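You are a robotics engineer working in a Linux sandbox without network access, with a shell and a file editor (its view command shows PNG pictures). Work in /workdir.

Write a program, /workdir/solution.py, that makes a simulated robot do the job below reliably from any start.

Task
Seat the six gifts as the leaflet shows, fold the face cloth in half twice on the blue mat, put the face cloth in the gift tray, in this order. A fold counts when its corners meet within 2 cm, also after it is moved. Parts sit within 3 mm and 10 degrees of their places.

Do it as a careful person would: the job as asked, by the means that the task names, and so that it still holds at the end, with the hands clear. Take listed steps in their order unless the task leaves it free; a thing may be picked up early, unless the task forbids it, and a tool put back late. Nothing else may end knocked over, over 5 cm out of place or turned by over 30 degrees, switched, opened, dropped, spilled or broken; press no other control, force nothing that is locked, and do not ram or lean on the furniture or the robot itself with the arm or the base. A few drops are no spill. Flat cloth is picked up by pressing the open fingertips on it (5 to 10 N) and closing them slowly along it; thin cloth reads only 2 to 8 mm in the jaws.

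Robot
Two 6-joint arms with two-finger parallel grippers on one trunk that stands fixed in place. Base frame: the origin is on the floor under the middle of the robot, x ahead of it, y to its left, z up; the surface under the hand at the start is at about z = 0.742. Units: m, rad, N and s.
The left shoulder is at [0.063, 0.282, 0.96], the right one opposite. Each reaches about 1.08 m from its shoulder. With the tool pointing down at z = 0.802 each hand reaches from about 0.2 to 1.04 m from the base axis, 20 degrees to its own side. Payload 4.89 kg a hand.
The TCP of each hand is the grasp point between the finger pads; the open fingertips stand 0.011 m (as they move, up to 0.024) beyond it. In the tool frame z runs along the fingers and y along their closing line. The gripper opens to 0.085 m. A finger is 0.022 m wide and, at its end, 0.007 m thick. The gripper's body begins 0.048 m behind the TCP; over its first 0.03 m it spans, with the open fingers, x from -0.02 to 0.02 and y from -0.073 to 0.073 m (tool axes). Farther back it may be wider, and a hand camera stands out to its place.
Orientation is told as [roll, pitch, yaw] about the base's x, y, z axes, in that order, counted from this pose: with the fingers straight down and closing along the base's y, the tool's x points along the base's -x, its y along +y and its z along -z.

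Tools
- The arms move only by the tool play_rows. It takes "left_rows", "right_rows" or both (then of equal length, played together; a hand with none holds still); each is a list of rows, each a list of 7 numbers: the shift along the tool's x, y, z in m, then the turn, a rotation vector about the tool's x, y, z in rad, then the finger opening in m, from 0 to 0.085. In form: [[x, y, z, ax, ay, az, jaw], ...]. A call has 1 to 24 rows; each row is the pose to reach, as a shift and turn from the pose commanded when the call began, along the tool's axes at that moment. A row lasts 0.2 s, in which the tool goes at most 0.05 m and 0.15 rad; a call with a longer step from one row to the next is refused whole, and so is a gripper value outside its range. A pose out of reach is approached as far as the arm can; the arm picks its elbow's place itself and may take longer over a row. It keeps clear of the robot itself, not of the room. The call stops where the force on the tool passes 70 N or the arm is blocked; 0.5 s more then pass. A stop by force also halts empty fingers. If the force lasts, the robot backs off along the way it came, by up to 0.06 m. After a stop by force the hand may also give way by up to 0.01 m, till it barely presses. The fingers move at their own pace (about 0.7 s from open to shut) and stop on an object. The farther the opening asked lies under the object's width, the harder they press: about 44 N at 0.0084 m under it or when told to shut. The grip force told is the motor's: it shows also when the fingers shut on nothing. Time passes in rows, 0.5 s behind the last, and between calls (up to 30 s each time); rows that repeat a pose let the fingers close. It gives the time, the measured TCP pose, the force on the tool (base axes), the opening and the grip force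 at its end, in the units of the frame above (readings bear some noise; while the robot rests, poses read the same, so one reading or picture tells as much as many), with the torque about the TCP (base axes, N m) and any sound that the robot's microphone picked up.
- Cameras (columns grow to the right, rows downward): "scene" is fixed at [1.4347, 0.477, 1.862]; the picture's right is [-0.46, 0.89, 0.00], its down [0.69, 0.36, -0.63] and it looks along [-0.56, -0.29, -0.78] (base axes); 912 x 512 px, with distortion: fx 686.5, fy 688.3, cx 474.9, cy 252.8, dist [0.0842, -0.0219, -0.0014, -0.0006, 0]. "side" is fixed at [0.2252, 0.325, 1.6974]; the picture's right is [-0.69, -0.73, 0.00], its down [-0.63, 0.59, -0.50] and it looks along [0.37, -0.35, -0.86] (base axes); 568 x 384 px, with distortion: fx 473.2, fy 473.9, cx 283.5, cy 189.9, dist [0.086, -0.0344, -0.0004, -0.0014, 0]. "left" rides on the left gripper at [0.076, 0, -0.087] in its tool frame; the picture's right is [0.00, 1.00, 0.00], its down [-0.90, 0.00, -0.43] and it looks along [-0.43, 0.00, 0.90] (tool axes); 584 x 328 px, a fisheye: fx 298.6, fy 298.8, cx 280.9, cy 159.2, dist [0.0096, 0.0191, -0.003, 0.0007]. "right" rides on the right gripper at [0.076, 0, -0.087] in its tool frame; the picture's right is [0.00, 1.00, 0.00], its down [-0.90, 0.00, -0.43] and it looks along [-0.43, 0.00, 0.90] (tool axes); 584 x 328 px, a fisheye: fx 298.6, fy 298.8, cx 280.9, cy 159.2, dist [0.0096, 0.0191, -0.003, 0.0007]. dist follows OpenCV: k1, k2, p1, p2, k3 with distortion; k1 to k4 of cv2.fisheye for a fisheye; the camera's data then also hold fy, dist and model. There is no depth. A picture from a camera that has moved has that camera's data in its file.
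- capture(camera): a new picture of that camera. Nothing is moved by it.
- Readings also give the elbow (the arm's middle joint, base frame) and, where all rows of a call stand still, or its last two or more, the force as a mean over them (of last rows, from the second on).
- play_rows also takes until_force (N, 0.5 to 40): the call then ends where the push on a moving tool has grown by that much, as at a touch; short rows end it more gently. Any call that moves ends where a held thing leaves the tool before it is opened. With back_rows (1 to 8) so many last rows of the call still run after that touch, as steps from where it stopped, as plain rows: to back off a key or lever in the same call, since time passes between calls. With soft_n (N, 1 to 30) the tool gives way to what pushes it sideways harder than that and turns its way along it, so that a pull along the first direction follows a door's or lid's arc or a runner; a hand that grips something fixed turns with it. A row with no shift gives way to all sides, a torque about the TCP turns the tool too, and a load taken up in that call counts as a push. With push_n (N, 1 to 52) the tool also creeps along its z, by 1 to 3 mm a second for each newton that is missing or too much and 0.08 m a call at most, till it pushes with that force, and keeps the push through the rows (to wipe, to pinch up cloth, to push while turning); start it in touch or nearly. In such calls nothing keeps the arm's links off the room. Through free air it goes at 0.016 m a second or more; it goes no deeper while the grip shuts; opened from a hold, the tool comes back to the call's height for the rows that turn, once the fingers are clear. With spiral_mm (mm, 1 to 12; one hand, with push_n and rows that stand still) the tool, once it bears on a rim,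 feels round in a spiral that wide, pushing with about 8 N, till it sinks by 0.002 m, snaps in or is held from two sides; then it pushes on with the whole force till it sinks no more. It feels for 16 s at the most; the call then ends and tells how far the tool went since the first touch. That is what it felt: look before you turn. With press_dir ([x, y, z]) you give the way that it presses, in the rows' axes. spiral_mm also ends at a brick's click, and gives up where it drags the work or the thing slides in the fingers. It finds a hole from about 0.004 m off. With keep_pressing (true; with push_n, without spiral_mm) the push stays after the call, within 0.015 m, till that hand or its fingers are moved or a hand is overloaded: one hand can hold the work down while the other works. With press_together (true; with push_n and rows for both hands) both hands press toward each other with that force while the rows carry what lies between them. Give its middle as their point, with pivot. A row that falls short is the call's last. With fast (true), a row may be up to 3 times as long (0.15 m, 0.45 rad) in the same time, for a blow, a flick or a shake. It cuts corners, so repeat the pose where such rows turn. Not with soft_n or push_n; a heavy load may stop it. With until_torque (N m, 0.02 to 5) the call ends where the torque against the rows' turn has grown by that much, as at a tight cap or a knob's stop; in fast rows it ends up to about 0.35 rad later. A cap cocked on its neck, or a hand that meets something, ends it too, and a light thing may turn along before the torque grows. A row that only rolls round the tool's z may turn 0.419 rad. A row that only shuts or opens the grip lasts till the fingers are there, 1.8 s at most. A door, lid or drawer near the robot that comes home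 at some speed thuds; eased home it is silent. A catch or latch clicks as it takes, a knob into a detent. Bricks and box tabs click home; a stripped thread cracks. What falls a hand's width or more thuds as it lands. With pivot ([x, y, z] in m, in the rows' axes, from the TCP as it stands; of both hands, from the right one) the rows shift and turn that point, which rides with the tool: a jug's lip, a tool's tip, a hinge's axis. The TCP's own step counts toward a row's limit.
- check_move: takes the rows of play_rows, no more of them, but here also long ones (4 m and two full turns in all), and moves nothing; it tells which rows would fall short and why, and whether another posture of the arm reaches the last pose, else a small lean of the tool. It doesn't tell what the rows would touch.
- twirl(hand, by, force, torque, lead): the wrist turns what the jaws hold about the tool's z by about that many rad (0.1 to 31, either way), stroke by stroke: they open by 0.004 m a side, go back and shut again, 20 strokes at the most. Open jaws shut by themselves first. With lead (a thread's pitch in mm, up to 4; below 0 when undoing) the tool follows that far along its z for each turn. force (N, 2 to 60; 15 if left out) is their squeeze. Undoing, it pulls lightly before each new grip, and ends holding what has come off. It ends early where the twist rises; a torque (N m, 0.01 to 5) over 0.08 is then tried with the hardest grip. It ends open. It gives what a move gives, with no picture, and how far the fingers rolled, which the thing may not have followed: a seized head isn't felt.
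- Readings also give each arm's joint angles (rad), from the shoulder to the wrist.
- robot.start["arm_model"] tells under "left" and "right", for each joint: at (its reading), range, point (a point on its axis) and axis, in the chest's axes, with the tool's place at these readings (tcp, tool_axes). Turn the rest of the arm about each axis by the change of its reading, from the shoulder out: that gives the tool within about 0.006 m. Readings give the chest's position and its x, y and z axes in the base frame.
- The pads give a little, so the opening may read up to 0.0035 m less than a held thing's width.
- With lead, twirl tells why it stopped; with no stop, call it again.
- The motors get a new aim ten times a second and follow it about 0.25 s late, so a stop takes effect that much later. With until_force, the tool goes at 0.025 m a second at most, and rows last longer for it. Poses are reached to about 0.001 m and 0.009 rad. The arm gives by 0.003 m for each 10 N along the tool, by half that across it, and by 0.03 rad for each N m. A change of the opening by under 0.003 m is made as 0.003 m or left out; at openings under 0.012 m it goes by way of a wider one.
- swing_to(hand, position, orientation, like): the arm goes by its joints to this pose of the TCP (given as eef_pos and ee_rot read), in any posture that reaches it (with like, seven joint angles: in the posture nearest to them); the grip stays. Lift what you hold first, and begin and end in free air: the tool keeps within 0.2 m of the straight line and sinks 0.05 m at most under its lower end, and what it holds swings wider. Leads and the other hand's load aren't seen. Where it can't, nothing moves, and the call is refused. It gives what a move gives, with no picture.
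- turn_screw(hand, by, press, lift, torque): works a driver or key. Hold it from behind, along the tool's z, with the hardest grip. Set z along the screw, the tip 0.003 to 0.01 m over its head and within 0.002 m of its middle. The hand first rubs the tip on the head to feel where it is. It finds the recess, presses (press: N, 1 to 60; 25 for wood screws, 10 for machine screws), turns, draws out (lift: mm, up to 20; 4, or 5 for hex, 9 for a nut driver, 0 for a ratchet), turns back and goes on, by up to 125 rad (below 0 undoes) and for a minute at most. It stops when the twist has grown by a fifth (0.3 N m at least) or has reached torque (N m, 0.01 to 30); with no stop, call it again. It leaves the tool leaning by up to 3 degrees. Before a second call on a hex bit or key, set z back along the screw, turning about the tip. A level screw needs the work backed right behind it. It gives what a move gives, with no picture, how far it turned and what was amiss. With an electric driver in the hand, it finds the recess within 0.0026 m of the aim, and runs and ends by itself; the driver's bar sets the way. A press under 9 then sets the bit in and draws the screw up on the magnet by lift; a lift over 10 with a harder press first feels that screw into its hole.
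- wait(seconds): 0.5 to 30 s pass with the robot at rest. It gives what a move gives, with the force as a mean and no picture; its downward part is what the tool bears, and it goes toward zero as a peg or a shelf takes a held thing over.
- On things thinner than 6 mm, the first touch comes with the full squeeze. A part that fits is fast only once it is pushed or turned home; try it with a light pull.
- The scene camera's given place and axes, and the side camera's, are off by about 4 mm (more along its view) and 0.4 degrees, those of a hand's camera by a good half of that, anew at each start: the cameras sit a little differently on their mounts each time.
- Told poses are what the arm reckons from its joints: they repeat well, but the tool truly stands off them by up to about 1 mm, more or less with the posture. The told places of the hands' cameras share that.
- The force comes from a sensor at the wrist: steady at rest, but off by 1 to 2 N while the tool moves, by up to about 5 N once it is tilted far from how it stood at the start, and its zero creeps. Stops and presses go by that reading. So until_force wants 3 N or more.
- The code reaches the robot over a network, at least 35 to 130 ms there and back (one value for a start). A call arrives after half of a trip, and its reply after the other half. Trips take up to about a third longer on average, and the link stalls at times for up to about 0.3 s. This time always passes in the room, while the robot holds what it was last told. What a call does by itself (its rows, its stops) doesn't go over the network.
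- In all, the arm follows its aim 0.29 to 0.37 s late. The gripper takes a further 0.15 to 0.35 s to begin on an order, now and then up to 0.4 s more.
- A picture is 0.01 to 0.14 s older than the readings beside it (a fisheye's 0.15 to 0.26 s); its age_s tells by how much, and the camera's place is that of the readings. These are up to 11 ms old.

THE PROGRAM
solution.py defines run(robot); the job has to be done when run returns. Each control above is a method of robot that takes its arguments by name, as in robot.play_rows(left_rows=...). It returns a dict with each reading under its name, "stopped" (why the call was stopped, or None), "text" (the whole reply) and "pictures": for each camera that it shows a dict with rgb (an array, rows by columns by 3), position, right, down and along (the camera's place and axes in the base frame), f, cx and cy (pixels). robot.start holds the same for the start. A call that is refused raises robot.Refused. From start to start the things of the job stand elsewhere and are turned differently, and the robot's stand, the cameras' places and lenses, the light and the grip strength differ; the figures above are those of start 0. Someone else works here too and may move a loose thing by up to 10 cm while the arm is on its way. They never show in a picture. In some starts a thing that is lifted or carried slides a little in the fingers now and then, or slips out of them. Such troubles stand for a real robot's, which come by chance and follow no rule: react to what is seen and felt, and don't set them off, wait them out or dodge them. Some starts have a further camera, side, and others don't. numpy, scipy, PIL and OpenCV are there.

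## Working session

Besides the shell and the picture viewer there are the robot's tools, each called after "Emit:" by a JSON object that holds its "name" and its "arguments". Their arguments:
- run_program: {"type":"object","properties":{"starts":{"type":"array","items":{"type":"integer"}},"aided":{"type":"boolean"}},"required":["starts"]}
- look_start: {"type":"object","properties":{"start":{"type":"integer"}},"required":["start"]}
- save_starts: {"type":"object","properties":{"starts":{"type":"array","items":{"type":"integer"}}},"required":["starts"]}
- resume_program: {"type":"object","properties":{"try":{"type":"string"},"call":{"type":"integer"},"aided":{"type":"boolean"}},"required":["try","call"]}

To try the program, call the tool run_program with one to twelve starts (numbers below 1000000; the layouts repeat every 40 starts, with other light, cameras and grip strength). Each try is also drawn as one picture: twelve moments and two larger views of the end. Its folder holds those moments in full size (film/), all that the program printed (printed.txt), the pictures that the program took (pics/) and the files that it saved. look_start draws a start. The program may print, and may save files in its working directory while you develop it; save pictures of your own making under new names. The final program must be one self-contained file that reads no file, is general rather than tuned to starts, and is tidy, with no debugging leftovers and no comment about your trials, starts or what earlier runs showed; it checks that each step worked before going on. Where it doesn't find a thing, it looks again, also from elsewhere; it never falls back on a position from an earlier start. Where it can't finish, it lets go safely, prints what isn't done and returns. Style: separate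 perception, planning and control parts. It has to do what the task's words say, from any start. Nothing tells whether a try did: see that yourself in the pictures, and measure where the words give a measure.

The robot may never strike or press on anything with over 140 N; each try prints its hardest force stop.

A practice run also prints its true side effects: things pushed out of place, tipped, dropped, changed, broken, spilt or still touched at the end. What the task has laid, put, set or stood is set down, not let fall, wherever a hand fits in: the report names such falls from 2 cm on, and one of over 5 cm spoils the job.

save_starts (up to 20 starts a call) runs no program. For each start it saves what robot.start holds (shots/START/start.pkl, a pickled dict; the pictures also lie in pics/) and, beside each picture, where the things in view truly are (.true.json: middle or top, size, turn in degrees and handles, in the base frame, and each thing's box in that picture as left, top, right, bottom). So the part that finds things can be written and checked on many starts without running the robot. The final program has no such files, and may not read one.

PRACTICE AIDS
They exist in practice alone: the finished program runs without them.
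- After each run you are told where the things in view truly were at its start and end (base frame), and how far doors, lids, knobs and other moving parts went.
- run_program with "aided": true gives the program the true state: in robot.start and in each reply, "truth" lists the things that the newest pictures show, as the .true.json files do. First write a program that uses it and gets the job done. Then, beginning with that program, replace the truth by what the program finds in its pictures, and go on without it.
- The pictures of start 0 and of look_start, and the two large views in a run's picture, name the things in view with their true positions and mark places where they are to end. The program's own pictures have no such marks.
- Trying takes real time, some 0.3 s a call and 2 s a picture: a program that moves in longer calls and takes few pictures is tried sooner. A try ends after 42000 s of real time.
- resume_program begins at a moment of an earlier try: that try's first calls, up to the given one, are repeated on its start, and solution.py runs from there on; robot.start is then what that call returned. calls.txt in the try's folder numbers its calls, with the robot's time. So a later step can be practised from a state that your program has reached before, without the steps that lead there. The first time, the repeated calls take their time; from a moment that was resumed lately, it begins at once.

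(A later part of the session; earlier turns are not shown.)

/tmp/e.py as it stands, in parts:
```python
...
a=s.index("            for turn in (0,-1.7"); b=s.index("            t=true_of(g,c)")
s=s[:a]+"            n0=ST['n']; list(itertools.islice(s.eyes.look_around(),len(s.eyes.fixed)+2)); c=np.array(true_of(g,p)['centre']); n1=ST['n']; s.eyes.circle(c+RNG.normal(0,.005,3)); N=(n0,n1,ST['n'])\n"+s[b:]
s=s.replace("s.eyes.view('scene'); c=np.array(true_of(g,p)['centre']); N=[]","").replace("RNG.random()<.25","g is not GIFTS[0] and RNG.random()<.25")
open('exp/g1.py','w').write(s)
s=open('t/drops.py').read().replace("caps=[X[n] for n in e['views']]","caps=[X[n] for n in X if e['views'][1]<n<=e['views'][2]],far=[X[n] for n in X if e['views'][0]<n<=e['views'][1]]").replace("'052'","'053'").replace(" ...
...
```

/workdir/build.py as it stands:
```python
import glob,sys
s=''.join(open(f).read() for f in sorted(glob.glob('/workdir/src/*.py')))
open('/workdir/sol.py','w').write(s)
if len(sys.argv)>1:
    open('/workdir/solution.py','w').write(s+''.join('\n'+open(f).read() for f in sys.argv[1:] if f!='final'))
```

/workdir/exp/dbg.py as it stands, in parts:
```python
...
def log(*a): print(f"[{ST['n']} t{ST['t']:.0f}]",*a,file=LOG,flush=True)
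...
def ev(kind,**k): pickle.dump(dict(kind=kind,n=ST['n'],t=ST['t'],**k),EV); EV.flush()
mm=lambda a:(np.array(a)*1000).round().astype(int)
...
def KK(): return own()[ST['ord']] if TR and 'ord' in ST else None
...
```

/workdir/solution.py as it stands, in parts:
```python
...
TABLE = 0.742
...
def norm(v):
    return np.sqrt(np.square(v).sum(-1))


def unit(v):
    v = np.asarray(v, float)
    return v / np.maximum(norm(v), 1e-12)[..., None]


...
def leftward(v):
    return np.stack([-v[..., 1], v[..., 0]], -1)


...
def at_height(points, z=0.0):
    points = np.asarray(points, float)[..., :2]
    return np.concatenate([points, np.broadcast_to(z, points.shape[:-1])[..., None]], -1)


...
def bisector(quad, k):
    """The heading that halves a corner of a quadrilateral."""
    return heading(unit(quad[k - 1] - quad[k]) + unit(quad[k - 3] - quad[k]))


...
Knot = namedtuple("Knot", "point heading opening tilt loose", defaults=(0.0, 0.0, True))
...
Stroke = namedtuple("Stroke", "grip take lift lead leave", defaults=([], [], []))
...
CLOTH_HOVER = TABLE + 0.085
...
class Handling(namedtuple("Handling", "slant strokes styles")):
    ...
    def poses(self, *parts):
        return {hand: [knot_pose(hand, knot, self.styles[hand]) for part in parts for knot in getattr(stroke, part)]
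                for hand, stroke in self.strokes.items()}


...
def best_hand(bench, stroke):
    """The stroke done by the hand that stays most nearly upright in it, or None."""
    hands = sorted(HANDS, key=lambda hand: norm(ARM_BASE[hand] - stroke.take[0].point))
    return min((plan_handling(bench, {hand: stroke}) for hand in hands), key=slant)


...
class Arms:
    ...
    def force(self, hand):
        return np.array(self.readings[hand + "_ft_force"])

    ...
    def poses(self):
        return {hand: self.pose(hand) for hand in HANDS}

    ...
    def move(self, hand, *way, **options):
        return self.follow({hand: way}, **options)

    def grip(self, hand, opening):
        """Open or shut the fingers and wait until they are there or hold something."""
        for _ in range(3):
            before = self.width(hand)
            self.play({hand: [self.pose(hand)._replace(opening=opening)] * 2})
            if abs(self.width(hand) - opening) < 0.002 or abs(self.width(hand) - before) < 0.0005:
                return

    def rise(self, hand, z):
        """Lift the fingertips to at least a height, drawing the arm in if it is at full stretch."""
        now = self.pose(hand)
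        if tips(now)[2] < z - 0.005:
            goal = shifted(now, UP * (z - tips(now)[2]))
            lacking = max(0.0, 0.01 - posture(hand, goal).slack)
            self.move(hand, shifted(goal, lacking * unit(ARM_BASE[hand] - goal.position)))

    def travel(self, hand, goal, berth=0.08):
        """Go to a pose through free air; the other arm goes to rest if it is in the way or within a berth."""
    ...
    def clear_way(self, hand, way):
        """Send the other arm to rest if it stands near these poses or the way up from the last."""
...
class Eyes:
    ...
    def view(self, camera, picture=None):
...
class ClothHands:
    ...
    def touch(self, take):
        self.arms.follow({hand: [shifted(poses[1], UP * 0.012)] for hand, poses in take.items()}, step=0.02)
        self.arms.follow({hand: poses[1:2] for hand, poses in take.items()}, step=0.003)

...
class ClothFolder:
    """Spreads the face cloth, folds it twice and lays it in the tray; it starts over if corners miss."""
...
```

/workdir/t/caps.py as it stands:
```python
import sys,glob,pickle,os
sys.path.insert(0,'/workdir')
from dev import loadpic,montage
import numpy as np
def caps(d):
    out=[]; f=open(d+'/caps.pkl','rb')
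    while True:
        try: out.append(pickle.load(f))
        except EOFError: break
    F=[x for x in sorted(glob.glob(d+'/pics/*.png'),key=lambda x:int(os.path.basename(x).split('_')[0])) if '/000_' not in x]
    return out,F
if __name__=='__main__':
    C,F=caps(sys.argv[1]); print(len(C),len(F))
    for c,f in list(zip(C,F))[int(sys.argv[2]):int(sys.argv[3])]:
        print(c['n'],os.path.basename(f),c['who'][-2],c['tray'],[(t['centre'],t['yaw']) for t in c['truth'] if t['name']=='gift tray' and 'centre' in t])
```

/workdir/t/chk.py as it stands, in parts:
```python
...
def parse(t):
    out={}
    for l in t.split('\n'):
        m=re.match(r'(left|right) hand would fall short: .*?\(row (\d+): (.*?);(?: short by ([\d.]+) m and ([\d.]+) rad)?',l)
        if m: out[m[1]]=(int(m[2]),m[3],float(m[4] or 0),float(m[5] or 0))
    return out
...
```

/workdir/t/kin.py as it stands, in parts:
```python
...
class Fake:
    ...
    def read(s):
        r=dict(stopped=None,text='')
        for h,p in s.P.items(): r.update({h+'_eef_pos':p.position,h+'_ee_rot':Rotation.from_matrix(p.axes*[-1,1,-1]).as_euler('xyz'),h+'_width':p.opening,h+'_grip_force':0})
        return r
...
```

```bash
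cd /workdir && cat > exp/p1.py <<'E'
def uvb(q):
    u,v=unit(q[0]-q[3]+q[1]-q[2]),q[0]-q[1]; return np.array([u,leftward(u)*np.sign(leftward(u)@v)]).T
def tell(tag,q,*x):
    K=KK(); P=K[:,:2]; a=(P-P[0])@uvb(q); log('X',tag,'u',mm(a[1:,0]),'v',mm(a[1:,1]),'z',mm(K[:,2]-TABLE),'S%.0f D%.1f'%(norm(P[:,None]-P).max()*1000,norm(K[:,None]-K).max()*1000),'top',mm(TR['face cloth'][0]['top_z']-TABLE),*x); ev('tell',tag=tag,K=K,quad=q.copy())
def dab(s,q,p,z,tag,hold=0):
    pts=[at_height(p,h) for h in (CLOTH_HOVER,TABLE+z,TABLE+z,TABLE+z+.015,TABLE+z+.03)]
    plan=min((best_hand(s.bench,Stroke('touch',k[:2],[],k[2:3],k[3:])) for k in ([Knot(p,bisector(q,0)+t,loose=False) for p in pts] for t in (0,np.pi/4,-np.pi/4,np.pi/2))),key=slant)
    if plan is None: return log('X no plan',tag)
    h=list(plan.strokes)[0]; A=s.arms; W=plan.poses('take','lead','leave')[h]; A.clear_way(h,W); A.travel(h,W[0]); A.grip(h,0.); f0=A.force(h); s.hands.touch({h:W[:2]})
    F=(A.force(h)-f0).round(1)
    if hold: time.sleep(hold)
    A.move(h,W[-2],step=.003); A.rise(h,CLOTH_HOVER); s.eyes.view(h); tell(tag,q,'F',float(F[2]))
_cs=ClothFolder.check_stowed
def cs(s,place):
    q=_cs(s,place); tell('end',q); B=uvb(q); rg=np.random.default_rng(ST['n'])
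    T={'tip':((.006,.006),.019,0),'near':((.016,.016),.019,0),'hemu':((.035,.008),.019,0),'hemv':((.008,.035),.019,0),'in':((.045,.045),.019,0),'deep':((.02,.02),.012,3),'deeptip':((.008,.008),.012,3)}
    for k in rg.permutation(list(T)):
        off,z,hold=T[k]
        with suppress(Setback): dab(s,q,KK()[3,:2]-B@off,z,k,hold)
    return q
ClothFolder.check_stowed=cs
E
python build.py exp/dbg.py exp/p1.py && python -c "import ast;ast.parse(open('solution.py').read())"
```

```text
(no output)
```

Emit:
{"name": "run_program", "arguments": {"starts": [505,520,521,522,523,524,526,527,528,531,535,537], "aided": true}}

```text
start 505: the simulator could not run this start; take another

start 520: the simulator could not run this start; take another

start 521: the simulator could not run this start; take another

start 522: the program ran to its end; ended at 696 s after 306 calls; force stops 0; side effects: none; picture: runs/064_start522/film.png
truly, at the start (base frame, m): gift tray middle [0.445, -0.188, 0.759], turned 165.0 degrees; face cream jar middle [0.595, -0.355, 0.76], turned -42.0 degrees; serum bottle middle [0.625, -0.269, 0.754], turned -98.0 degrees; eye cream pot middle [0.739, -0.052, 0.756], turned 3.0 degrees; lip balm pot middle [0.679, -0.405, 0.756], turned 57.0 degrees; guest soap middle [0.678, -0.209, 0.754], turned 23.0 degrees; guest soap middle [0.721, -0.329, 0.754], turned 123.0 degrees; face cloth middle [0.925, -0.289, 0.767], its own corners [[1.0, -0.268, 0.745], [0.88, -0.298, 0.748], [0.806, -0.303, 0.745], [0.953, -0.346, 0.745]], 23% lying open; blue mat top [0.659, -0.224, 0.742], turned 167.0 degrees; gift tray top [0.431, -0.239, 0.746], turned 165.0 degrees; gift leaflet middle [0.469, -0.519, 0.873], turned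 167.0 degrees; boxed perfume middle [0.678, -0.833, 0.925], turned 84.0 degrees; boxed perfume middle [0.75, -0.849, 0.925], turned 81.0 degrees
truly, at the end (base frame, m): gift tray middle [0.445, -0.189, 0.759], turned 165.0 degrees; face cream jar middle [0.535, -0.123, 0.784], turned -27.0 degrees; serum bottle middle [0.482, -0.107, 0.778], turned 165.0 degrees; eye cream pot middle [0.431, -0.12, 0.78], turned -12.0 degrees; lip balm pot middle [0.445, -0.071, 0.78], turned 41.0 degrees; guest soap middle [0.388, -0.108, 0.778], turned -15.0 degrees; guest soap middle [0.4, -0.06, 0.778], turned 165.0 degrees; face cloth middle [0.426, -0.242, 0.759], its own corners [[0.474, -0.314, 0.753], [0.472, -0.318, 0.759], [0.459, -0.312, 0.767], [0.468, -0.309, 0.749]], 26% lying open; blue mat top [0.659, -0.224, 0.742], turned 167.0 degrees; gift tray top [0.43, -0.24, 0.746], turned 165.0 degrees; gift leaflet middle [0.469, -0.519, 0.873], turned 167.0 degrees
truly, parts that move: mailer right inner wall turns from 90 (shut) to 0 (open) degrees: 0 at the start, 0 to 0 on the way, 0 at the end; mailer right wall top turns from 90 (shut) to 0 (open) degrees: 0 at the start, 0 to 0 on the way, 0 at the end; mailer right back ear turns from 90 (shut) to 0 (open) degrees: 0 at the start, 0 to 0 on the way, 0 at the end; mailer right outer wall turns from 90 (shut) to 0 (open) degrees: -0 at the start, -0 to -0 on the way, -0 at the end; mailer right lid wing turns from 90 (shut) to 0 (open) degrees: 0 at the start, 0 to 0 on the way, 0 at the end
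Done: the six gifts are seated, and the face cloth lies folded twice in the tray.

start 523: the program ran to its end; ended at 1288 s after 521 calls; force stops 0; side effects: none; picture: runs/064_start523/film.png
truly, at the start (base frame, m): gift tray middle [0.447, -0.052, 0.759], turned 166.0 degrees; face cream jar middle [0.71, -0.041, 0.76], turned 74.0 degrees; serum bottle middle [0.599, -0.111, 0.754], turned -8.0 degrees; eye cream pot middle [0.715, 0.038, 0.756], turned 50.0 degrees; lip balm pot middle [0.748, -0.204, 0.756], turned -62.0 degrees; guest soap middle [0.668, -0.119, 0.754], turned -171.0 degrees; guest soap middle [0.809, 0.041, 0.754], turned -91.0 degrees; face cloth middle [0.937, -0.096, 0.768], its own corners [[1.009, -0.063, 0.745], [0.897, -0.12, 0.748], [0.835, -0.141, 0.745], [0.984, -0.139, 0.762]], 23% lying open; blue mat top [0.69, -0.09, 0.742], turned 167.0 degrees; gift tray top [0.434, -0.104, 0.746], turned 166.0 degrees; gift leaflet middle [0.459, -0.395, 0.873], turned 167.0 degrees; boxed perfume middle [0.705, -0.7, 0.925], turned 83.0 degrees; boxed perfume middle [0.777, -0.716, 0.925], turned 81.0 degrees; boxed perfume middle [0.687, -0.771, 0.925], turned 81.0 degrees
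truly, at the end (base frame, m): gift tray middle [0.449, -0.053, 0.759], turned 166.0 degrees; face cream jar middle [0.538, 0.016, 0.784], turned 63.0 degrees; serum bottle middle [0.485, 0.029, 0.778], turned 167.0 degrees; eye cream pot middle [0.433, 0.017, 0.78], turned 37.0 degrees; lip balm pot middle [0.446, 0.066, 0.78], turned -77.0 degrees; guest soap middle [0.389, 0.026, 0.778], turned 166.0 degrees; guest soap middle [0.402, 0.076, 0.778], turned -13.0 degrees; face cloth middle [0.438, -0.097, 0.761], its own corners [[0.481, -0.165, 0.749], [0.489, -0.164, 0.766], [0.482, -0.171, 0.76], [0.474, -0.172, 0.75]], 26% lying open; blue mat top [0.69, -0.09, 0.742], turned 167.0 degrees; gift tray top [0.437, -0.104, 0.746], turned 166.0 degrees; gift leaflet middle [0.459, -0.395, 0.873], turned 167.0 degrees
truly, parts that move: mailer right inner wall turns from 90 (shut) to 0 (open) degrees: 0 at the start, 0 to 0 on the way, 0 at the end; mailer right wall top turns from 90 (shut) to 0 (open) degrees: 0 at the start, 0 to 0 on the way, 0 at the end; mailer right outer wall turns from 90 (shut) to 0 (open) degrees: -0 at the start, -0 to -0 on the way, -0 at the end; mailer right front ear turns from 90 (shut) to 0 (open) degrees: -0 at the start, -0 to -0 on the way, -0 at the end
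Done: the six gifts are seated, and the face cloth lies folded twice in the tray.

start 524: the simulator could not run this start; take another

start 526: the simulator could not run this start; take another

start 527: the program ran to its end; ended at 740 s after 333 calls; force stops 0; side effects: none; picture: runs/064_start527/film.png
truly, at the start (base frame, m): gift tray middle [0.448, -0.148, 0.759], turned 166.0 degrees; face cream jar middle [0.508, -0.357, 0.76], turned -4.0 degrees; serum bottle middle [0.7, -0.169, 0.754], turned -10.0 degrees; eye cream pot middle [0.818, -0.156, 0.756], turned 164.0 degrees; lip balm pot middle [0.601, -0.169, 0.756], turned 123.0 degrees; guest soap middle [0.592, -0.252, 0.754], turned -164.0 degrees; guest soap middle [0.647, -0.08, 0.754], turned -162.0 degrees; face cloth middle [0.87, -0.251, 0.767], its own corners [[0.942, -0.248, 0.745], [0.824, -0.261, 0.747], [0.761, -0.278, 0.745], [0.905, -0.299, 0.778]], 24% lying open; blue mat top [0.696, -0.226, 0.742], turned 167.0 degrees; gift tray top [0.435, -0.2, 0.746], turned 166.0 degrees; gift leaflet middle [0.581, -0.558, 0.873], turned 166.0 degrees
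truly, at the end (base frame, m): gift tray middle [0.448, -0.148, 0.759], turned 166.0 degrees; face cream jar middle [0.537, -0.08, 0.784], turned -18.0 degrees; serum bottle middle [0.484, -0.067, 0.778], turned 166.0 degrees; eye cream pot middle [0.433, -0.079, 0.78], turned 150.0 degrees; lip balm pot middle [0.446, -0.03, 0.78], turned 109.0 degrees; guest soap middle [0.389, -0.068, 0.778], turned 166.0 degrees; guest soap middle [0.401, -0.02, 0.778], turned 166.0 degrees; face cloth middle [0.428, -0.196, 0.762], its own corners [[0.473, -0.263, 0.749], [0.467, -0.267, 0.767], [0.481, -0.268, 0.76], [0.476, -0.266, 0.755]], 25% lying open; blue mat top [0.696, -0.226, 0.742], turned 167.0 degrees; gift tray top [0.435, -0.2, 0.746], turned 166.0 degrees; gift leaflet middle [0.581, -0.558, 0.873], turned 166.0 degrees
truly, parts that move: mailer right inner wall turns from 90 (shut) to 0 (open) degrees: 0 at the start, 0 to 0 on the way, 0 at the end; mailer right wall top turns from 90 (shut) to 0 (open) degrees: 0 at the start, 0 to 0 on the way, 0 at the end; mailer right back ear turns from 90 (shut) to 0 (open) degrees: 0 at the start, 0 to 0 on the way, 0 at the end; mailer right outer wall turns from 90 (shut) to 0 (open) degrees: -0 at the start, -0 to -0 on the way, -0 at the end
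Done: the six gifts are seated, and the face cloth lies folded twice in the tray.

start 528: the simulator could not run this start; take another

start 531: the program ran to its end; ended at 860 s after 375 calls; force stops 0; side effects: none; picture: runs/064_start531/film.png
truly, at the start (base frame, m): gift tray middle [0.411, 0.072, 0.759], turned 166.0 degrees; face cream jar middle [0.618, -0.084, 0.76], turned -116.0 degrees; serum bottle middle [0.737, 0.098, 0.754], turned -153.0 degrees; eye cream pot middle [0.672, 0.165, 0.756], turned -160.0 degrees; lip balm pot middle [0.699, -0.045, 0.756], turned 35.0 degrees; guest soap middle [0.619, 0.053, 0.754], turned 9.0 degrees; guest soap middle [0.664, -0.188, 0.754], turned -138.0 degrees; face cloth middle [0.843, -0.095, 0.766], its own corners [[0.915, -0.065, 0.745], [0.799, -0.102, 0.746], [0.733, -0.115, 0.745], [0.866, -0.164, 0.745]], 23% lying open; blue mat top [0.649, -0.01, 0.742], turned 170.0 degrees; gift tray top [0.398, 0.02, 0.746], turned 166.0 degrees; gift leaflet middle [0.58, -0.349, 0.873], turned 166.0 degrees; boxed perfume middle [0.699, -0.617, 0.925], turned 87.0 degrees; boxed perfume middle [0.772, -0.629, 0.925], turned 84.0 degrees; boxed perfume middle [0.686, -0.689, 0.925], turned 84.0 degrees; boxed perfume middle [0.756, -0.701, 0.925], turned 74.0 degrees; boxed perfume middle [0.673, -0.763, 0.925], turned 85.0 degrees
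truly, at the end (base frame, m): gift tray middle [0.414, 0.071, 0.759], turned 164.0 degrees; face cream jar middle [0.504, 0.137, 0.784], turned -120.0 degrees; serum bottle middle [0.453, 0.152, 0.778], turned 164.0 degrees; eye cream pot middle [0.401, 0.141, 0.78], turned -177.0 degrees; lip balm pot middle [0.415, 0.189, 0.78], turned 22.0 degrees; guest soap middle [0.358, 0.153, 0.778], turned -16.0 degrees; guest soap middle [0.371, 0.201, 0.778], turned 164.0 degrees; face cloth middle [0.399, 0.02, 0.76], its own corners [[0.348, 0.086, 0.754], [0.354, 0.083, 0.749], [0.344, 0.083, 0.769], [0.352, 0.093, 0.763]], 27% lying open; blue mat top [0.649, -0.01, 0.742], turned 170.0 degrees; gift tray top [0.399, 0.021, 0.746], turned 164.0 degrees; gift leaflet middle [0.58, -0.349, 0.873], turned 166.0 degrees; boxed perfume middle [0.699, -0.617, 0.925], turned 87.0 degrees
truly, parts that move: mailer right inner wall turns from 90 (shut) to 0 (open) degrees: 0 at the start, 0 to 0 on the way, 0 at the end; mailer right wall top turns from 90 (shut) to 0 (open) degrees: 0 at the start, 0 to 0 on the way, 0 at the end; mailer right outer wall turns from 90 (shut) to 0 (open) degrees: -0 at the start, -0 to -0 on the way, -0 at the end; mailer right front ear turns from 90 (shut) to 0 (open) degrees: -0 at the start, -0 to -0 on the way, -0 at the end
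Done: the six gifts are seated, and the face cloth lies folded twice in the tray.

start 535: the program ran to its end; ended at 892 s after 368 calls; force stops 0; side effects: none; picture: runs/064_start535/film.png
truly, at the start (base frame, m): gift tray middle [0.46, -0.104, 0.759], turned 176.0 degrees; face cream jar middle [0.643, -0.134, 0.76], turned -8.0 degrees; serum bottle middle [0.637, 0.004, 0.754], turned -171.0 degrees; eye cream pot middle [0.82, -0.121, 0.756], turned 91.0 degrees; lip balm pot middle [0.631, 0.111, 0.756], turned -41.0 degrees; guest soap middle [0.682, -0.254, 0.754], turned 27.0 degrees; guest soap middle [0.815, 0.096, 0.754], turned -42.0 degrees; face cloth middle [0.924, -0.029, 0.767], its own corners [[0.977, 0.013, 0.745], [0.886, -0.061, 0.745], [0.839, -0.102, 0.745], [0.98, -0.061, 0.778]], 23% lying open; blue mat top [0.696, -0.063, 0.742], turned -179.0 degrees; gift tray top [0.456, -0.157, 0.746], turned 176.0 degrees; gift leaflet middle [0.721, -0.409, 0.873], turned 177.0 degrees
truly, at the end (base frame, m): gift tray middle [0.462, -0.104, 0.759], turned 176.0 degrees; face cream jar middle [0.537, -0.02, 0.784], turned -11.0 degrees; serum bottle middle [0.483, -0.017, 0.778], turned 177.0 degrees; eye cream pot middle [0.434, -0.038, 0.78], turned 87.0 degrees; lip balm pot middle [0.438, 0.012, 0.78], turned -46.0 degrees; guest soap middle [0.389, -0.036, 0.778], turned -4.0 degrees; guest soap middle [0.392, 0.014, 0.778], turned -4.0 degrees; face cloth middle [0.451, -0.157, 0.759], its own corners [[0.515, -0.218, 0.753], [0.512, -0.211, 0.749], [0.516, -0.205, 0.768], [0.515, -0.218, 0.761]], 26% lying open; blue mat top [0.696, -0.063, 0.742], turned -179.0 degrees; gift tray top [0.458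, -0.157, 0.746], turned 176.0 degrees
truly, parts that move: mailer right inner wall turns from 90 (shut) to 0 (open) degrees: 0 at the start, 0 to 0 on the way, 0 at the end; mailer right wall top turns from 90 (shut) to 0 (open) degrees: 0 at the start, 0 to 0 on the way, 0 at the end; mailer right outer wall turns from 90 (shut) to 0 (open) degrees: -0 at the start, -0 to -0 on the way, -0 at the end; mailer right front ear turns from 90 (shut) to 0 (open) degrees: -0 at the start, -0 to -0 on the way, -0 at the end
Done: the six gifts are seated, and the face cloth lies folded twice in the tray.

start 537: the simulator could not run this start; take another
```

```bash
cd /workdir; ls -d runs/064*; df -h . | tail -1; free -g | head -2; for f in runs/064_*/log.txt; do echo $f; grep '\] X ' $f | tr -s ' ' | cut -d']' -f2- ; done; python cl.py 064 | cut -c1-300
```

```text
runs/064_start505
runs/064_start520
runs/064_start521
runs/064_start522
runs/064_start523
runs/064_start524
runs/064_start526
runs/064_start527
runs/064_start528
runs/064_start531
runs/064_start535
runs/064_start537
/dev/vda        252G  7.3G   74G   9% /
               total        used        free      shared  buff/cache   available
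Mem:               3           0           3           0           0           3
runs/064_start505/log.txt
runs/064_start520/log.txt
runs/064_start521/log.txt
runs/064_start522/log.txt
 X end u [ 7 7 -8] v [2 7 4] z [ 7 11 17 25] S15 D20.7 top 39
 X tip u [ 7 7 -8] v [2 7 4] z [ 7 11 17 25] S15 D20.7 top 38 F 1.3
 X hemu u [ 8 8 -7] v [2 7 4] z [ 7 12 17 25] S16 D20.2 top 38 F 2.4
 X hemv u [ 7 7 -7] v [3 8 4] z [ 7 11 17 25] S14 D20.0 top 38 F 4.1
 X deeptip u [ 8 7 -8] v [2 8 6] z [ 7 11 17 25] S16 D21.4 top 37 F 11.1
 X in u [ 7 8 -8] v [2 7 5] z [ 7 11 17 25] S16 D20.6 top 37 F 3.4
 X near u [ 8 8 -8] v [2 8 6] z [ 7 11 17 25] S16 D21.4 top 37 F 2.7
 X deep u [ 7 7 -8] v [3 7 6] z [ 7 11 17 25] S15 D20.6 top 38 F 11.3
runs/064_start523/log.txt
 X end u [ 7 6 -3] v [-3 2 6] z [ 7 10 19 24] S13 D19.0 top 36
 X deeptip u [ 7 7 -2] v [-6 2 7] z [ 7 8 17 23] S16 D21.7 top 35 F 6.9
 X deep u [ 8 7 -2] v [-6 2 8] z [ 7 8 18 23] S17 D22.7 top 35 F 11.5
 X hemu u [ 7 6 -3] v [-6 2 8] z [ 7 8 18 24] S17 D23.3 top 35 F 2.4
 X in u [ 8 6 -3] v [-6 2 8] z [ 7 8 19 24] S17 D23.7 top 35 F 4.4
 X hemv u [ 7 6 -3] v [-6 3 8] z [ 7 8 19 24] S17 D23.3 top 34 F 3.8
 X near u [ 8 6 -2] v [-6 2 8] z [ 7 8 18 24] S17 D23.3 top 35 F 2.3
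 X tip u [ 8 6 -2] v [-6 2 8] z [ 7 8 18 24] S17 D23.3 top 35 F 0.4
runs/064_start524/log.txt
runs/064_start526/log.txt
runs/064_start527/log.txt
 X end u [ 4 8 -4] v [3 3 1] z [ 7 13 18 25] S12 D18.4 top 40
 X hemu u [ 4 8 -5] v [2 2 1] z [ 7 13 18 25] S13 D18.7 top 40 F 3.1
 X tip u [ 4 8 -5] v [2 2 1] z [ 7 13 18 25] S13 D18.7 top 40 F 2.3
 X near u [ 4 8 -5] v [3 3 2] z [ 7 13 18 25] S13 D18.7 top 40 F 2.1
 X in u [ 4 8 -6] v [2 2 3] z [ 7 13 18 25] S13 D19.0 top 38 F 6.1
 X deep u [ 4 8 -5] v [2 2 3] z [ 7 13 18 25] S13 D19.1 top 38 F 15.0
 X deeptip u [ 4 9 -5] v [2 3 4] z [ 7 13 18 25] S14 D19.2 top 39 F 8.9
 X hemv u [ 4 9 -5] v [2 3 5] z [ 7 13 18 25] S14 D19.4 top 39 F 4.7
runs/064_start528/log.txt
runs/064_start531/log.txt
 X end u [-3 8 -4] v [10 5 10] z [ 7 11 24 31] S13 D26.2 top 47
 X deep u [-2 7 -3] v [10 6 11] z [ 7 11 23 30] S12 D25.6 top 46 F 14.5
 X in u [ 0 9 -3] v [7 3 9] z [ 7 12 25 33] S13 D27.6 top 46 F 4.0
 X deeptip u [-1 8 -3] v [ 8 4 10] z [ 7 12 23 29] S12 D24.2 top 45 F 8.3
 X near u [ 0 9 -2] v [ 7 3 10] z [ 7 12 22 28] S13 D23.3 top 44 F 3.0
 X hemv u [ 1 10 -1] v [ 6 3 10] z [ 7 12 22 29] S13 D24.2 top 43 F 2.6
 X hemu u [ 2 9 -1] v [ 6 3 10] z [ 7 12 22 28] S12 D23.3 top 43 F 2.0
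 X tip u [ 2 10 -1] v [ 6 3 10] z [ 7 12 21 27] S13 D22.4 top 43 F 1.2
runs/064_start535/log.txt
 X end u [ 6 7 -5] v [3 2 3] z [ 7 12 20 27] S12 D20.7 top 43
 X deeptip u [ 7 7 -5] v [3 2 4] z [ 7 12 20 27] S12 D20.8 top 42 F 9.2
 X near u [ 8 8 -5] v [2 2 4] z [ 7 12 19 27] S13 D20.8 top 42 F 2.8
 X in u [ 8 7 -5] v [2 1 3] z [ 7 11 20 27] S13 D20.7 top 42 F 2.1
 X hemv u [ 7 7 -5] v [2 2 4] z [ 7 11 20 27] S12 D20.8 top 42 F 2.5
 X tip u [ 8 7 -5] v [2 2 4] z [ 7 11 19 27] S13 D20.8 top 42 F 1.0
 X hemu u [ 8 8 -4] v [2 2 5] z [ 7 11 19 27] S13 D21.0 top 42 F 2.1
 X deep u [ 7 7 -5] v [2 2 5] z [ 7 11 19 26] S13 D20.3 top 42 F 12.2
runs/064_start537/log.txt
505:  .25p .54pp .38p .49pp .97u23ss 1.u5
  [233] sl 0.3 0.15ss .53 F1m[9 -3] F1s[7 1] g10s .28 n
    [277] F2 u [0 7 5 -11] v [0 4 -1 6] z [3 11 17 21] S18.0 n
    [287] F2 u [0 10 8 -7] v [0 -1 -6 0] z [3 11 17 21] S17.1 g15s .25 n
    [312] END u [0 7 3 -11] v [0 2 1 6] z [7 15 21 26] S18.4 top err [-1 1] outer err [0 -6]  <314 its corners lie 20 mm apart> .26p .39 <340 a hand fell short right(row 1: the arm would mee> <342 a hand fell short left (row 1: the arm would mee> .39 <355 a hand fell short right(row 1: the arm would
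520:  .25p .54pp .40pg .52pp .61pp .90gg 1.u6
  [221] sl 0.0 0.0ss .53 F1m[17 -3] F1s[9 -10] n F1s[8 -6] <255 its corners lie 19 mm apart> .54pp .50pg .75gg 1.u6
  [313] sl 0.0 0.0ss .53 F1m[14 11] n F1m[11 0] F1s[12 -4] g12s .27 n
    [369] F2 u [0 9 11 0] v [0 -2 4 2] z [3 9 13 27] S11.2 n
    [379] F2 u [0 9 9 -1] v [0 -4 1 -2] z [3 9 14 28] S10.8 g12s .24 n
    [403] END u [0 11 19 10] v [0 -6 -4 -4] z [9 8 9 31] S19.0 <405 its corners lie 20 mm apart> .27p .29p .36pp .41pp .74gg .91gg 1.u5
  [506] sl 0.0 0.0ss .55 F1m[15 -6] n
521:  .27p .39pg 1.u9
  [234] sl 0.0 0.0ss .52 F1m[7 -1] F1s[14 -7] n F1s[12 -6] g9s .28 n
    [294] F2 u [0 13 17 0] v [0 -5 -11 -5] z [6 11 14 22] S20.2 n
    [305] F2 u [0 13 18 1] v [0 -5 -15 -9] z [7 12 11 22] S23.7 top err [1 0] outer err [1 -6]  <305 its corners lie 18 mm apart> .29p .39pg .41p <352 the fingers did not get the face cloth [(0.0, 18> .48pg .57pp .61pg .74g .62pp .70pg .61pp 1.u7
  [479] sl 0.0 0.0ss .53 F1m[13 5] F1s[11 -2] g14s .27 n
    [526] F2 u [0 12 13 -2] v [0 0 2 -5] z [3 8 13 25] S16.2 g18s .25 n
    [552] END u [0 15 12 -4] v [0 -3 6 9] z [13 18 20 33] S22.0 <554 its corners lie 23 mm apart> .27p <571 slip> .29p
522:  .24p .53pp .61pg .83gg 1.u6
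  [179] sl 0.15 0.0ss .55 F1m[18 6] F1s[13 1] g17s .27 n
    [222] F2 u [0 9 9 -3] v [0 -1 0 -7] z [3 8 13 22] S14.3 g17s .24 n
    [247] END u [0 7 7 -8] v [0 2 7 4] z [7 11 17 25] S15.3 g15
  DONE 0.25 0.781 margin -17
  
      [249] end u [7 7 -8] v [2 7 4] z [7 11 17 25] S15 D20.7 top 39
      [257] tip u [7 7 -8] v [2 7 4] z [7 11 17 25] S15 D20.7 top 38 F 1.3
      [264] hemu u [8 8 -7] v [2 7 4] z [7 12 17 25] S16 D20.2 top 38 F 2.4
      [271] hemv u [7 7 -7] v [3 8 4] z [7 11 17 25] S14 D20.0 top 38 F 4.1
      [278] deeptip u [8 7 -8] v [2 8 6] z [7 11 17 25] S16 D21.4 top 37 F 11.1
      [285] in u [7 8 -8] v [2 7 5] z [7 11 17 25] S16 D20.6 top 37 F 3.4
      [292] near u [8 8 -8] v [2 8 6] z [7 11 17 25] S16 D21.4 top 37 F 2.7
      [299] deep u [7 7 -8] v [3 7 6] z [7 11 17 25] S15 D20.6 top 38 F 11.3 real 1948
523:  .25p .48p .35pg .46pg .97u16ss 1.u7
  [204] sl 0.0 0.0ss .53 F1m[8 -2] F1s[11 0] g13s .27 n
    [252] F2 u [0 11 12 -5] v [0 -1 -4 0] z [3 8 14 24] S17.5 g17s .25 n
    [277] END u [0 14 11 -6] v [0 -5 -1 3] z [7 14 19 25] S22.4 <279 its corners lie 22 mm apart> .27p .44pp .53pp .58pp .47pp 1.u8
  [364] sl 0.0 0.0ss .53 F1m[14 9] n F1m[11 7] F1s[10 -5] n F1s[9 -4] g14s .27 n
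    [435] F2 u [0 9 7 1] v [0 -6 -1 -2] z [3 4 14 21] S10.6 g14s .25 n
    [460] END u [0 7 6 -3] v [0 -3 2 6] z [7 10 19 24] S12.8 g13
  DONE 0.25 0.778 margin -11
  
      [462] end u [7 6 -3] v [-3 2 6] z [7 10 19 24] S13 D19.0 top 36
      [470] deeptip u [7 7 -2] v [-6 2 7] z [7 8 17 23] S16 D21.7 top 35 F 6.9
      [477] deep u [8 7 -2] v [-6 2 8] z [7 8 18 23] S17 D22.7 top 35 F 11.5
      [484] hemu u [7 6 -3] v [-6 2 8] z [7 8 18 24] S17 D23.3 top 35 F 2.4
      [492] in u [8 6 -3] v [-6 2 8] z [7 8 19 24] S17 D23.7 top 35 F 4.4
      [500] hemv u [7 6 -3] v [-6 3 8] z [7 8 19 24] S17 D23.3 top 34 F 3.8
      [507] near u [8 6 -2] v [-6 2 8] z [7 8 18 24] S17 D23.3 top 35 F 2.3
      [514] tip u [8 6 -2] v [-6 2 8] z [7 8 18 24] S17 D23.3 top 35 F 0.4 real 3512
524:  .25p .53p .54pp .97u24ss 1.u6
  [225] sl 0.0 0.0ss .53 F1m[12 1] F1s[6 -2] n F1s[12 -2] g12s .27 n
    [295] F2 u [0 12 3 -15] v [0 -2 -1 0] z [3 8 14 20] S26.7 n
    [305] F2 u [0 17 13 -2] v [0 -5 -5 -3] z [3 7 14 20] S19.6 <305 its corners lie 20 mm apart> .29p .52pp 1.u6ss 1.u7
  [361] sl 0.3 0.0ss .53 F1m[21 17] n F1m[14 12] F1s[10 -1] g11s .27 n
    [419] F2 u [0 9 15 2] v [0 -2 -5 -14] z [3 7 11 21] S15.6 n
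    [429] F2 u [0 9 14 -1] v [0 -1 -1 -2] z [3 7 12 24] S15.1 g15s .24 n
    [456] END u [0 3 3 -12] v [0 14 15 15] z [7 21 26 32] S19.7 <458 its corners lie 20 mm apart> .27p .28p .36p .53pp .35pg .83gg 1.u7
  [561] sl 0.0 0.0ss .52 F1m[14 -4] n F1m[14 7] F1s[9 -8] g13s
526:  .26p .51pp .59pg .53p .57pg .97u22ss 1.u6
  [213] sl 0.0 0.0ss .55 F1m[18 -5] n F1m[12 1] F1s[11 -17] n F1s[10 -2] g11s .28 n
    [282] F2 u [0 8 16 0] v [0 -2 -7 -4] z [4 9 17 22] S17.5 g18s .25 n
    [309] END u [0 15 15 0] v [0 -3 -1 6] z [12 18 24 31] S17.1 <311 its corners lie 18 mm apart> .27p .28p .37pp .33p .57pp .55pp .98u13ss 1.u7
  [431] sl 0.0 0.0ss .54 F1m[14 11] n F1m[11 3] F1s[14 -1] g14s .27 n
    [488] F2 u [0 13 12 0] v [0 -1 1 -1] z [3 7 12 25] S13.0 g14s .25 n
    [515] END u [0 5 3 -15] v [0 10 14 17] z [7 11 17 25] S22.8 <517 its corners lie 18 mm apart> .27p
527:  .25p .53pp .59pg 1.u4
  [204] sl 0.15 0.0ss .53 F1m[11 6] F1s[9 -1] g13s .27 n
    [247] F2 u [0 10 7 -5] v [0 -1 4 1] z [3 9 13 21] S15.1 g16s .24 n
    [274] END u [0 4 8 -4] v [0 3 3 1] z [7 13 18 25] S12.1 g11
  DONE 0.24 0.782 margin -16
  
      [276] end u [4 8 -4] v [3 3 1] z [7 13 18 25] S12 D18.4 top 40
      [284] hemu u [4 8 -5] v [2 2 1] z [7 13 18 25] S13 D18.7 top 40 F 3.1
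      [291] tip u [4 8 -5] v [2 2 1] z [7 13 18 25] S13 D18.7 top 40 F 2.3
      [298] near u [4 8 -5] v [3 3 2] z [7 13 18 25] S13 D18.7 top 40 F 2.1
      [305] in u [4 8 -6] v [2 2 3] z [7 13 18 25] S13 D19.0 top 38 F 6.1
      [312] deep u [4 8 -5] v [2 2 3] z [7 13 18 25] S13 D19.1 top 38 F 15.0
      [319] deeptip u [4 9 -5] v [2 3 4] z [7 13 18 25] S14 D19.2 top 39 F 8.9
      [326] hemv u [4 9 -5] v [2 3 5] z [7 13 18 25] S14 D19.4 top 39 F 4.7 real 1879
528:  .27p .42pp .74gg .95gg 1.u6
  [181] sl 0.0 0.0ss .55 F1m[12 9] F1s[12 1] g15s .27 n
    [228] F2 u [0 9 5 -12] v [0 -1 3 -1] z [5 11 18 27] S21.1 n
    [238] F2 u [0 17 17 -1] v [0 -9 -8 -11] z [6 6 15 27] S19.7 top err [0 1] outer err [0 -8]  <238 its corners lie 20 mm apart> .29p .52pp .43 <280 the fingers did not get the face cloth [(0.0, 22> .42pg .70pp 1.u5
  [324] sl 0.0 0.0ss .54 F1m[11 3] F1s[12 1] g14s .27 n
    [371] F2 u [0 11 9 -2] v [0 2 2 1] z [3 7 13 21] S13.0 g14s .24 n
    [398] END u [0 15 8 -5] v [0 -3 9 15] z [7 7 17 22] S26.9 top err [0 1] outer err [2 -7]  <400 its corners lie 29 mm apart> .26p .30p .40pp .40pp .67pg .70gg .70gg .41p
531:  .24p .56pp .56pg .62pg 1.u8
  [232] sl 0.0 0.0ss .53 F1m[9 -4] F1s[6 -13] n F1s[9 -7] g12s .29 n
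    [292] F2 u [0 8 16 -1] v [0 -7 -12 -5] z [3 9 19 22] S19.8 g18s .26 n
    [317] END u [0 -3 8 -4] v [0 10 5 10] z [7 11 24 31] S12.5 g12
  DONE 0.27 0.789 margin -14
  
      [319] end u [-3 8 -4] v [10 5 10] z [7 11 24 31] S13 D26.2 top 47
      [326] deep u [-2 7 -3] v [10 6 11] z [7 11 23 30] S12 D25.6 top 46 F 14.5
      [333] in u [0 9 -3] v [7 3 9] z [7 12 25 33] S13 D27.6 top 46 F 4.0
      [340] deeptip u [-1 8 -3] v [8 4 10] z [7 12 23 29] S12 D24.2 top 45 F 8.3
      [347] near u [0 9 -2] v [7 3 10] z [7 12 22 28] S13 D23.3 top 44 F 3.0
      [354] hemv u [1 10 -1] v [6 3 10] z [7 12 22 29] S13 D24.2 top 43 F 2.6
      [361] hemu u [2 9 -1] v [6 3 10] z [7 12 22 28] S12 D23.3 top 43 F 2.0
      [368] tip u [2 10 -1] v [6 3 10] z [7 12 21 27] S13 D22.4 top 43 F 1.2 real 2206
535:  .25p .40p <140 the fingers did not get the face cloth [(0.006, > .38p <157 the fingers did not get the face cloth [(0.0076,> .34pp .39pg .39pp .78gg 1.u7
  [234] sl 0.0 0.0ss .53 F1m[15 6] F1s[12 -3] g14s .27 n
    [284] F2 u [0 11 7 -4] v [0 -2 -3 -6] z [3 10 20 24] S15.5 g17s .25 n
    [309] END u [0 6 7 -5] v [0 3 2 3] z [7 12 20 27] S12.0 g12
  DONE 0.25 0.785 margin -14
  
      [311] end u [6 7 -5] v [3 2 3] z [7 12 20 27] S12 D20.7 top 43
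      [319] deeptip u [7 7 -5] v [3 2 4] z [7 12 20 27] S12 D20.8 top 42 F 9.2
      [326] near u [8 8 -5] v [2 2 4] z [7 12 19 27] S13 D20.8 top 42 F 2.8
      [333] in u [8 7 -5] v [2 1 3] z [7 11 20 27] S13 D20.7 top 42 F 2.1
      [340] hemv u [7 7 -5] v [2 2 4] z [7 11 20 27] S12 D20.8 top 42 F 2.5
      [347] tip u [8 7 -5] v [2 2 4] z [7 11 19 27] S13 D20.8 top 42 F 1.0
      [354] hemu u [8 8 -4] v [2 2 5] z [7 11 19 27] S13 D21.0 top 42 F 2.1
      [361] deep u [7 7 -5] v [2 2 5] z [7 11 19 26] S13 D20.3 top 42 F 12.2 real 2517
537:  .25p .62pp 1.u8
  [189] sl 0.0 0.0ss .52 F1m[10 -11] n F1m[12 0] F1s[13 -20] n F1s[12 -9] g13s .28 n
    [259] F2 u [0 12 16 -3] v [0 -10 -12 -5] z [3 8 15 21] S19.7 <259 its corners lie 19 mm apart> .28p .39pg .35pg .88gg 1.u5
  [334] sl 0.0 0.0ss .53 F1m[18 1] n F1m[15 3] F1s[12 -9] n F1s[11 -5] g14s .27 n
    [402] F2 u [0 9 16 3] v [0 -6 -4 -3] z [3 5 15 22] S16.8 top err [-1 3] outer err [0 -6]  g15s .28 n
    [429] END u [0 21 23 12] v [0 -23 -15 -2] z [13 7 14 23] S31.2 top err [1 0] outer err [0 -9]  <431 its corners lie 28 mm apart> .30p .30p .52pp .57pg .97u18ss 1.u7
  [511] sl 0.0 0.0ss .54 F1m[14 13] n F1m[12 5] F1s[15 -3] g14s .27 n
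    [570] F2 u [0 14 10 3] v [0 -1 1 -3] z [3 7 15 21] S14.0 g14s
```

```bash
cd /workdir && for d in runs/064_*; do echo "$d $(ls $d | tr '\n' ' ' | sed 's/state[0-9]*.pkl //g') | first $(stat -c %y $(ls -tr $d/state*.pkl | head -1) | cut -c12-19) last $(stat -c %y $d/log.txt | cut -c12-19) $(tail -1 $d/log.txt | cut -c1-50)"; done; grep -A40 'its corners lie' runs/064_start505/log.txt | cut -c1-260; nproc
```

```text
runs/064_start505 caps.pkl ev.pkl log.txt pics printed.txt solution.py  | first 19:24:50 last 20:18:07 [615 t1520] cloth area 0.49 true 0.46 sides [120 2
runs/064_start520 caps.pkl ev.pkl log.txt pics printed.txt solution.py  | first 19:24:44 last 20:18:02 [531 t1283]    aim [('l', 2, 38)]
runs/064_start521 caps.pkl ev.pkl log.txt pics printed.txt solution.py  | first 19:26:44 last 20:17:28 [584 t1445]    pinch [('l', 7.2, 19, 'tilt 0.15')]
runs/064_start522 calls.txt caps.pkl ev.pkl film film.png log.txt pics printed.txt solution.py  | first 19:23:10 last 19:49:00 [306 t696] real 1948
runs/064_start523 calls.txt caps.pkl ev.pkl film film.png log.txt pics printed.txt solution.py  | first 19:24:02 last 20:15:37 [521 t1288] real 3512
runs/064_start524 caps.pkl ev.pkl log.txt pics printed.txt solution.py  | first 19:26:25 last 20:18:05 [605 t1547]    scoop [('l', 7.7, 16, 'tilt 0.00')]
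runs/064_start526 caps.pkl ev.pkl log.txt pics printed.txt solution.py  | first 19:23:24 last 20:16:38 [527 t1296]    pinch [('r', 15.2, 34, 'tilt 0.00')
runs/064_start527 calls.txt caps.pkl ev.pkl film film.png log.txt pics printed.txt solution.py  | first 19:24:59 last 19:47:50 [333 t740] real 1879
runs/064_start528 caps.pkl ev.pkl log.txt pics printed.txt solution.py  | first 19:23:31 last 20:17:57 [528 t1313]    pinch [('r', 8.8, 26, 'tilt 0.00')]
runs/064_start531 calls.txt caps.pkl ev.pkl film film.png log.txt pics printed.txt solution.py  | first 19:26:29 last 19:53:47 [375 t860] real 2206
runs/064_start535 calls.txt caps.pkl ev.pkl film film.png log.txt pics printed.txt solution.py  | first 19:23:27 last 19:59:00 [368 t892] real 2517
runs/064_start537 caps.pkl ev.pkl log.txt pics printed.txt solution.py  | first 19:26:08 last 20:17:25 [577 t1415]    scoop [('r', 9.3, 41, 'tilt 0.00')]
[314 t744] expect_meeting !! its corners lie 20 mm apart
[319 t756] cloth area 0.26 true 0.25 sides [ 7 11 23 16] diag [14 21] cand 
[321 t759]    aim [('r', 3, 37)]
[324 t766]    pinch [('r', 12.2, 27, 'tilt 0.15')]
[334 t792] tray lost
[334 t792] cloth area 0.39 true 0.38 sides [117 145 254   9] diag [258 116] cand 0:1/0.7 1:67/0.4 0:112/0.8 2:2/0.9
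[337 t804]    aim [('l', 2, 24), ('r', 0, 36)]
[340 t809] play !! a hand fell short right(row 1: the arm would meet the robot's body; short by 0.0 m and 0.0 rad)
[342 t811] play !! a hand fell short left (row 1: the arm would meet the other arm; short by 0.02 m and 0.0 rad)
[349 t829] tray lost
[349 t829] cloth area 0.39 true 0.38 sides [118 145 255   9] diag [258 117] cand 0:0/0.7 1:68/0.5 0:112/0.8 1:102/0.1 2:3/0.9
[352 t841]    aim [('l', 2, 25), ('r', 0, 35)]
[355 t846] play !! a hand fell short right(row 1: the arm would meet the robot's body; short by 0.0 m and 0.0 rad)
[357 t848] play !! a hand fell short left (row 1: the arm would meet the other arm; short by 0.018 m and 0.0 rad)
[364 t866] tray lost
[364 t866] cloth area 0.39 true 0.38 sides [118 145 255   9] diag [258 117] cand 0:0/0.7 1:68/0.4 0:113/0.8 1:103/0.1 2:3/0.9
[367 t878]    aim [('l', 2, 25), ('r', 0, 36)]
[370 t882] play !! a hand fell short right(row 1: the arm would meet the robot's body; short by 0.0 m and 0.0 rad)
[372 t884] play !! a hand fell short left (row 1: the arm would meet the other arm; short by 0.017 m and 0.0 rad)
[379 t902] tray lost
[379 t902] cloth area 0.39 true 0.38 sides [118 145 255   9] diag [258 117] cand 0:1/0.7 1:67/0.4 0:113/0.8 1:95/0.1 2:2/0.9
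[382 t914]    aim [('l', 2, 24), ('r', 0, 35)]
[385 t919] play !! a hand fell short right(row 1: the arm would meet the robot's body; short by 0.0 m and 0.0 rad)
[387 t921] play !! a hand fell short left (row 1: the arm would meet the other arm; short by 0.021 m and 0.0 rad)
[394 t940] tray lost
[394 t940] cloth area 0.39 true 0.38 sides [118 145 255   9] diag [258 117] cand 0:1/0.7 1:67/0.4 0:112/0.8 1:101/0.1 2:2/0.9
[397 t952]    aim [('l', 2, 24), ('r', 0, 35)]
[400 t956] play !! a hand fell short right(row 1: the arm would meet the robot's body; short by 0.0 m and 0.0 rad)
[402 t959] play !! a hand fell short left (row 1: the arm would meet the other arm; short by 0.02 m and 0.0 rad)
[409 t977] tray lost
[409 t977] cloth area 0.39 true 0.38 sides [118 145 255   9] diag [258 117] cand 0:1/0.7 1:68/0.4 0:114/0.7 2:2/0.9
[412 t989]    aim [('l', 2, 25), ('r', 0, 35)]
[415 t993] play !! a hand fell short right(row 1: the arm would meet the robot's body; short by 0.0 m and 0.0 rad)
[417 t996] play !! a hand fell short left (row 1: the arm would meet the other arm; short by 0.018 m and 0.0 rad)
[424 t1014] tray lost
[424 t1014] cloth area 0.39 true 0.38 sides [118 145 255   9] diag [258 117] cand 0:1/0.7 1:67/0.4 0:112/0.8 2:2/0.9
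[427 t1025]    aim [('l', 2, 24), ('r', 0, 35)]
[430 t1030] play !! a hand fell short right(row 1: the arm would meet the robot's body; short by 0.0 m and 0.0 rad)
[432 t1032] play !! a hand fell short left (row 1: the arm would meet the other arm; short by 0.019 m and 0.0 rad)
[439 t1051] tray lost
[439 t1051] cloth area 0.39 true 0.38 sides [118 145 255   9] diag [258 117] cand 0:2/0.7 1:67/0.4 0:113/0.8 1:102/0.1 2:2/0.9
2
```

```bash
cd /workdir && for r in 057 059 060 063 064; do echo "run $r: done $(cat runs/${r}_*/log.txt | grep -c ' DONE') folds $(cat runs/${r}_*/log.txt | grep -c ' ORDER') fails: $(cat runs/${r}_*/log.txt | grep -o 'its corners lie [0-9]*' | awk '{printf $4" "}')  real: $(cat runs/${r}_*/log.txt | grep -o ' real [0-9]*' | awk '{printf $2" "}')"; done; cat t/carry.py
```

```text
run 057: done 12 folds 15 fails: 25 25 21   real: 2132 1622 1497 1445 1885 1420 1125 1503 1296 1247 1308 4095 
run 059: done 12 folds 17 fails: 28 18 18 19 29   real: 3653 1177 2405 1230 1738 1184 934 1308 2664 1107 1700 3233 
run 060: done 11 folds 17 fails: 53 19 29 18 18   real: 2210 921 1110 1226 1229 1712 1470 1485 2415 3499 4315 1194 
run 063: done 11 folds 19 fails: 28 18 19 20 18 21 18 19   real: 2511 2488 1805 1303 1127 1453 2204 10554 2643 2066 1766 2074 
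run 064: done 5 folds 22 fails: 20 19 20 18 23 22 20 20 18 18 20 29 19 28   real: 1948 3512 1879 2206 2517 
import sys; sys.path.insert(0,'/workdir/t')
from caps import *; from sol import *
mm=lambda a:(np.array(a)*1000).round().astype(int)
def evs(d):
    f=open(d+'/ev.pkl','rb')
    while True:
        try: yield pickle.load(f)
        except EOFError: return
def uv(q):
    u,v=unit(q[0]-q[3]+q[1]-q[2]),q[0]-q[1]; s=np.sign(leftward(u)@v); return np.array([u,leftward(u)*s]).T,s
if __name__=='__main__':
  D=[]
  for d in sorted(sum([glob.glob('runs/%s_*'%r) for r in sys.argv[1:]],[])):
    for e in evs(d):
        if e['kind']=='hems' and e['l']==4: f2=e
        if e['kind']=='END':
            (B0,s),(B1,_)=uv(f2['quad']),uv(e['quad']); P0,P1=e['K0'][:,:2],e['K1'][:,:2]
            a,b=(P0-P0[0])@B0,(P1-P1[0])@B1; q0,q=f2['quad'],e['quad']; D.append(b-a)
            ang=lambda q:round(np.degrees(np.arccos(unit(q[1]-q[0])@unit(q[3]-q[0]))))
            print(d[-3:],e['n'],'s%+d'%s,'sl%.2f'%e['slant'],'turn%4d'%np.degrees(wrap(heading(B1[:,0])-heading(B0[:,0]))),'rot%3d'%np.degrees(wrap(heading(B1[:,0])-heading(uv(e['exp'])[0][:,0]))*s),'w',e['w'],'grip',mm((e['tk'][0][:2]-P0[0])@B0),'du',mm(b-a)[1:,0],'dv',mm(b-a)[1:,1],'z',mm(e['K1'][:,2]-TABLE),'ang',ang(q0),ang(q))
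  print(mm(np.mean(D,0)).T,mm(np.std(D,0)).T)
```

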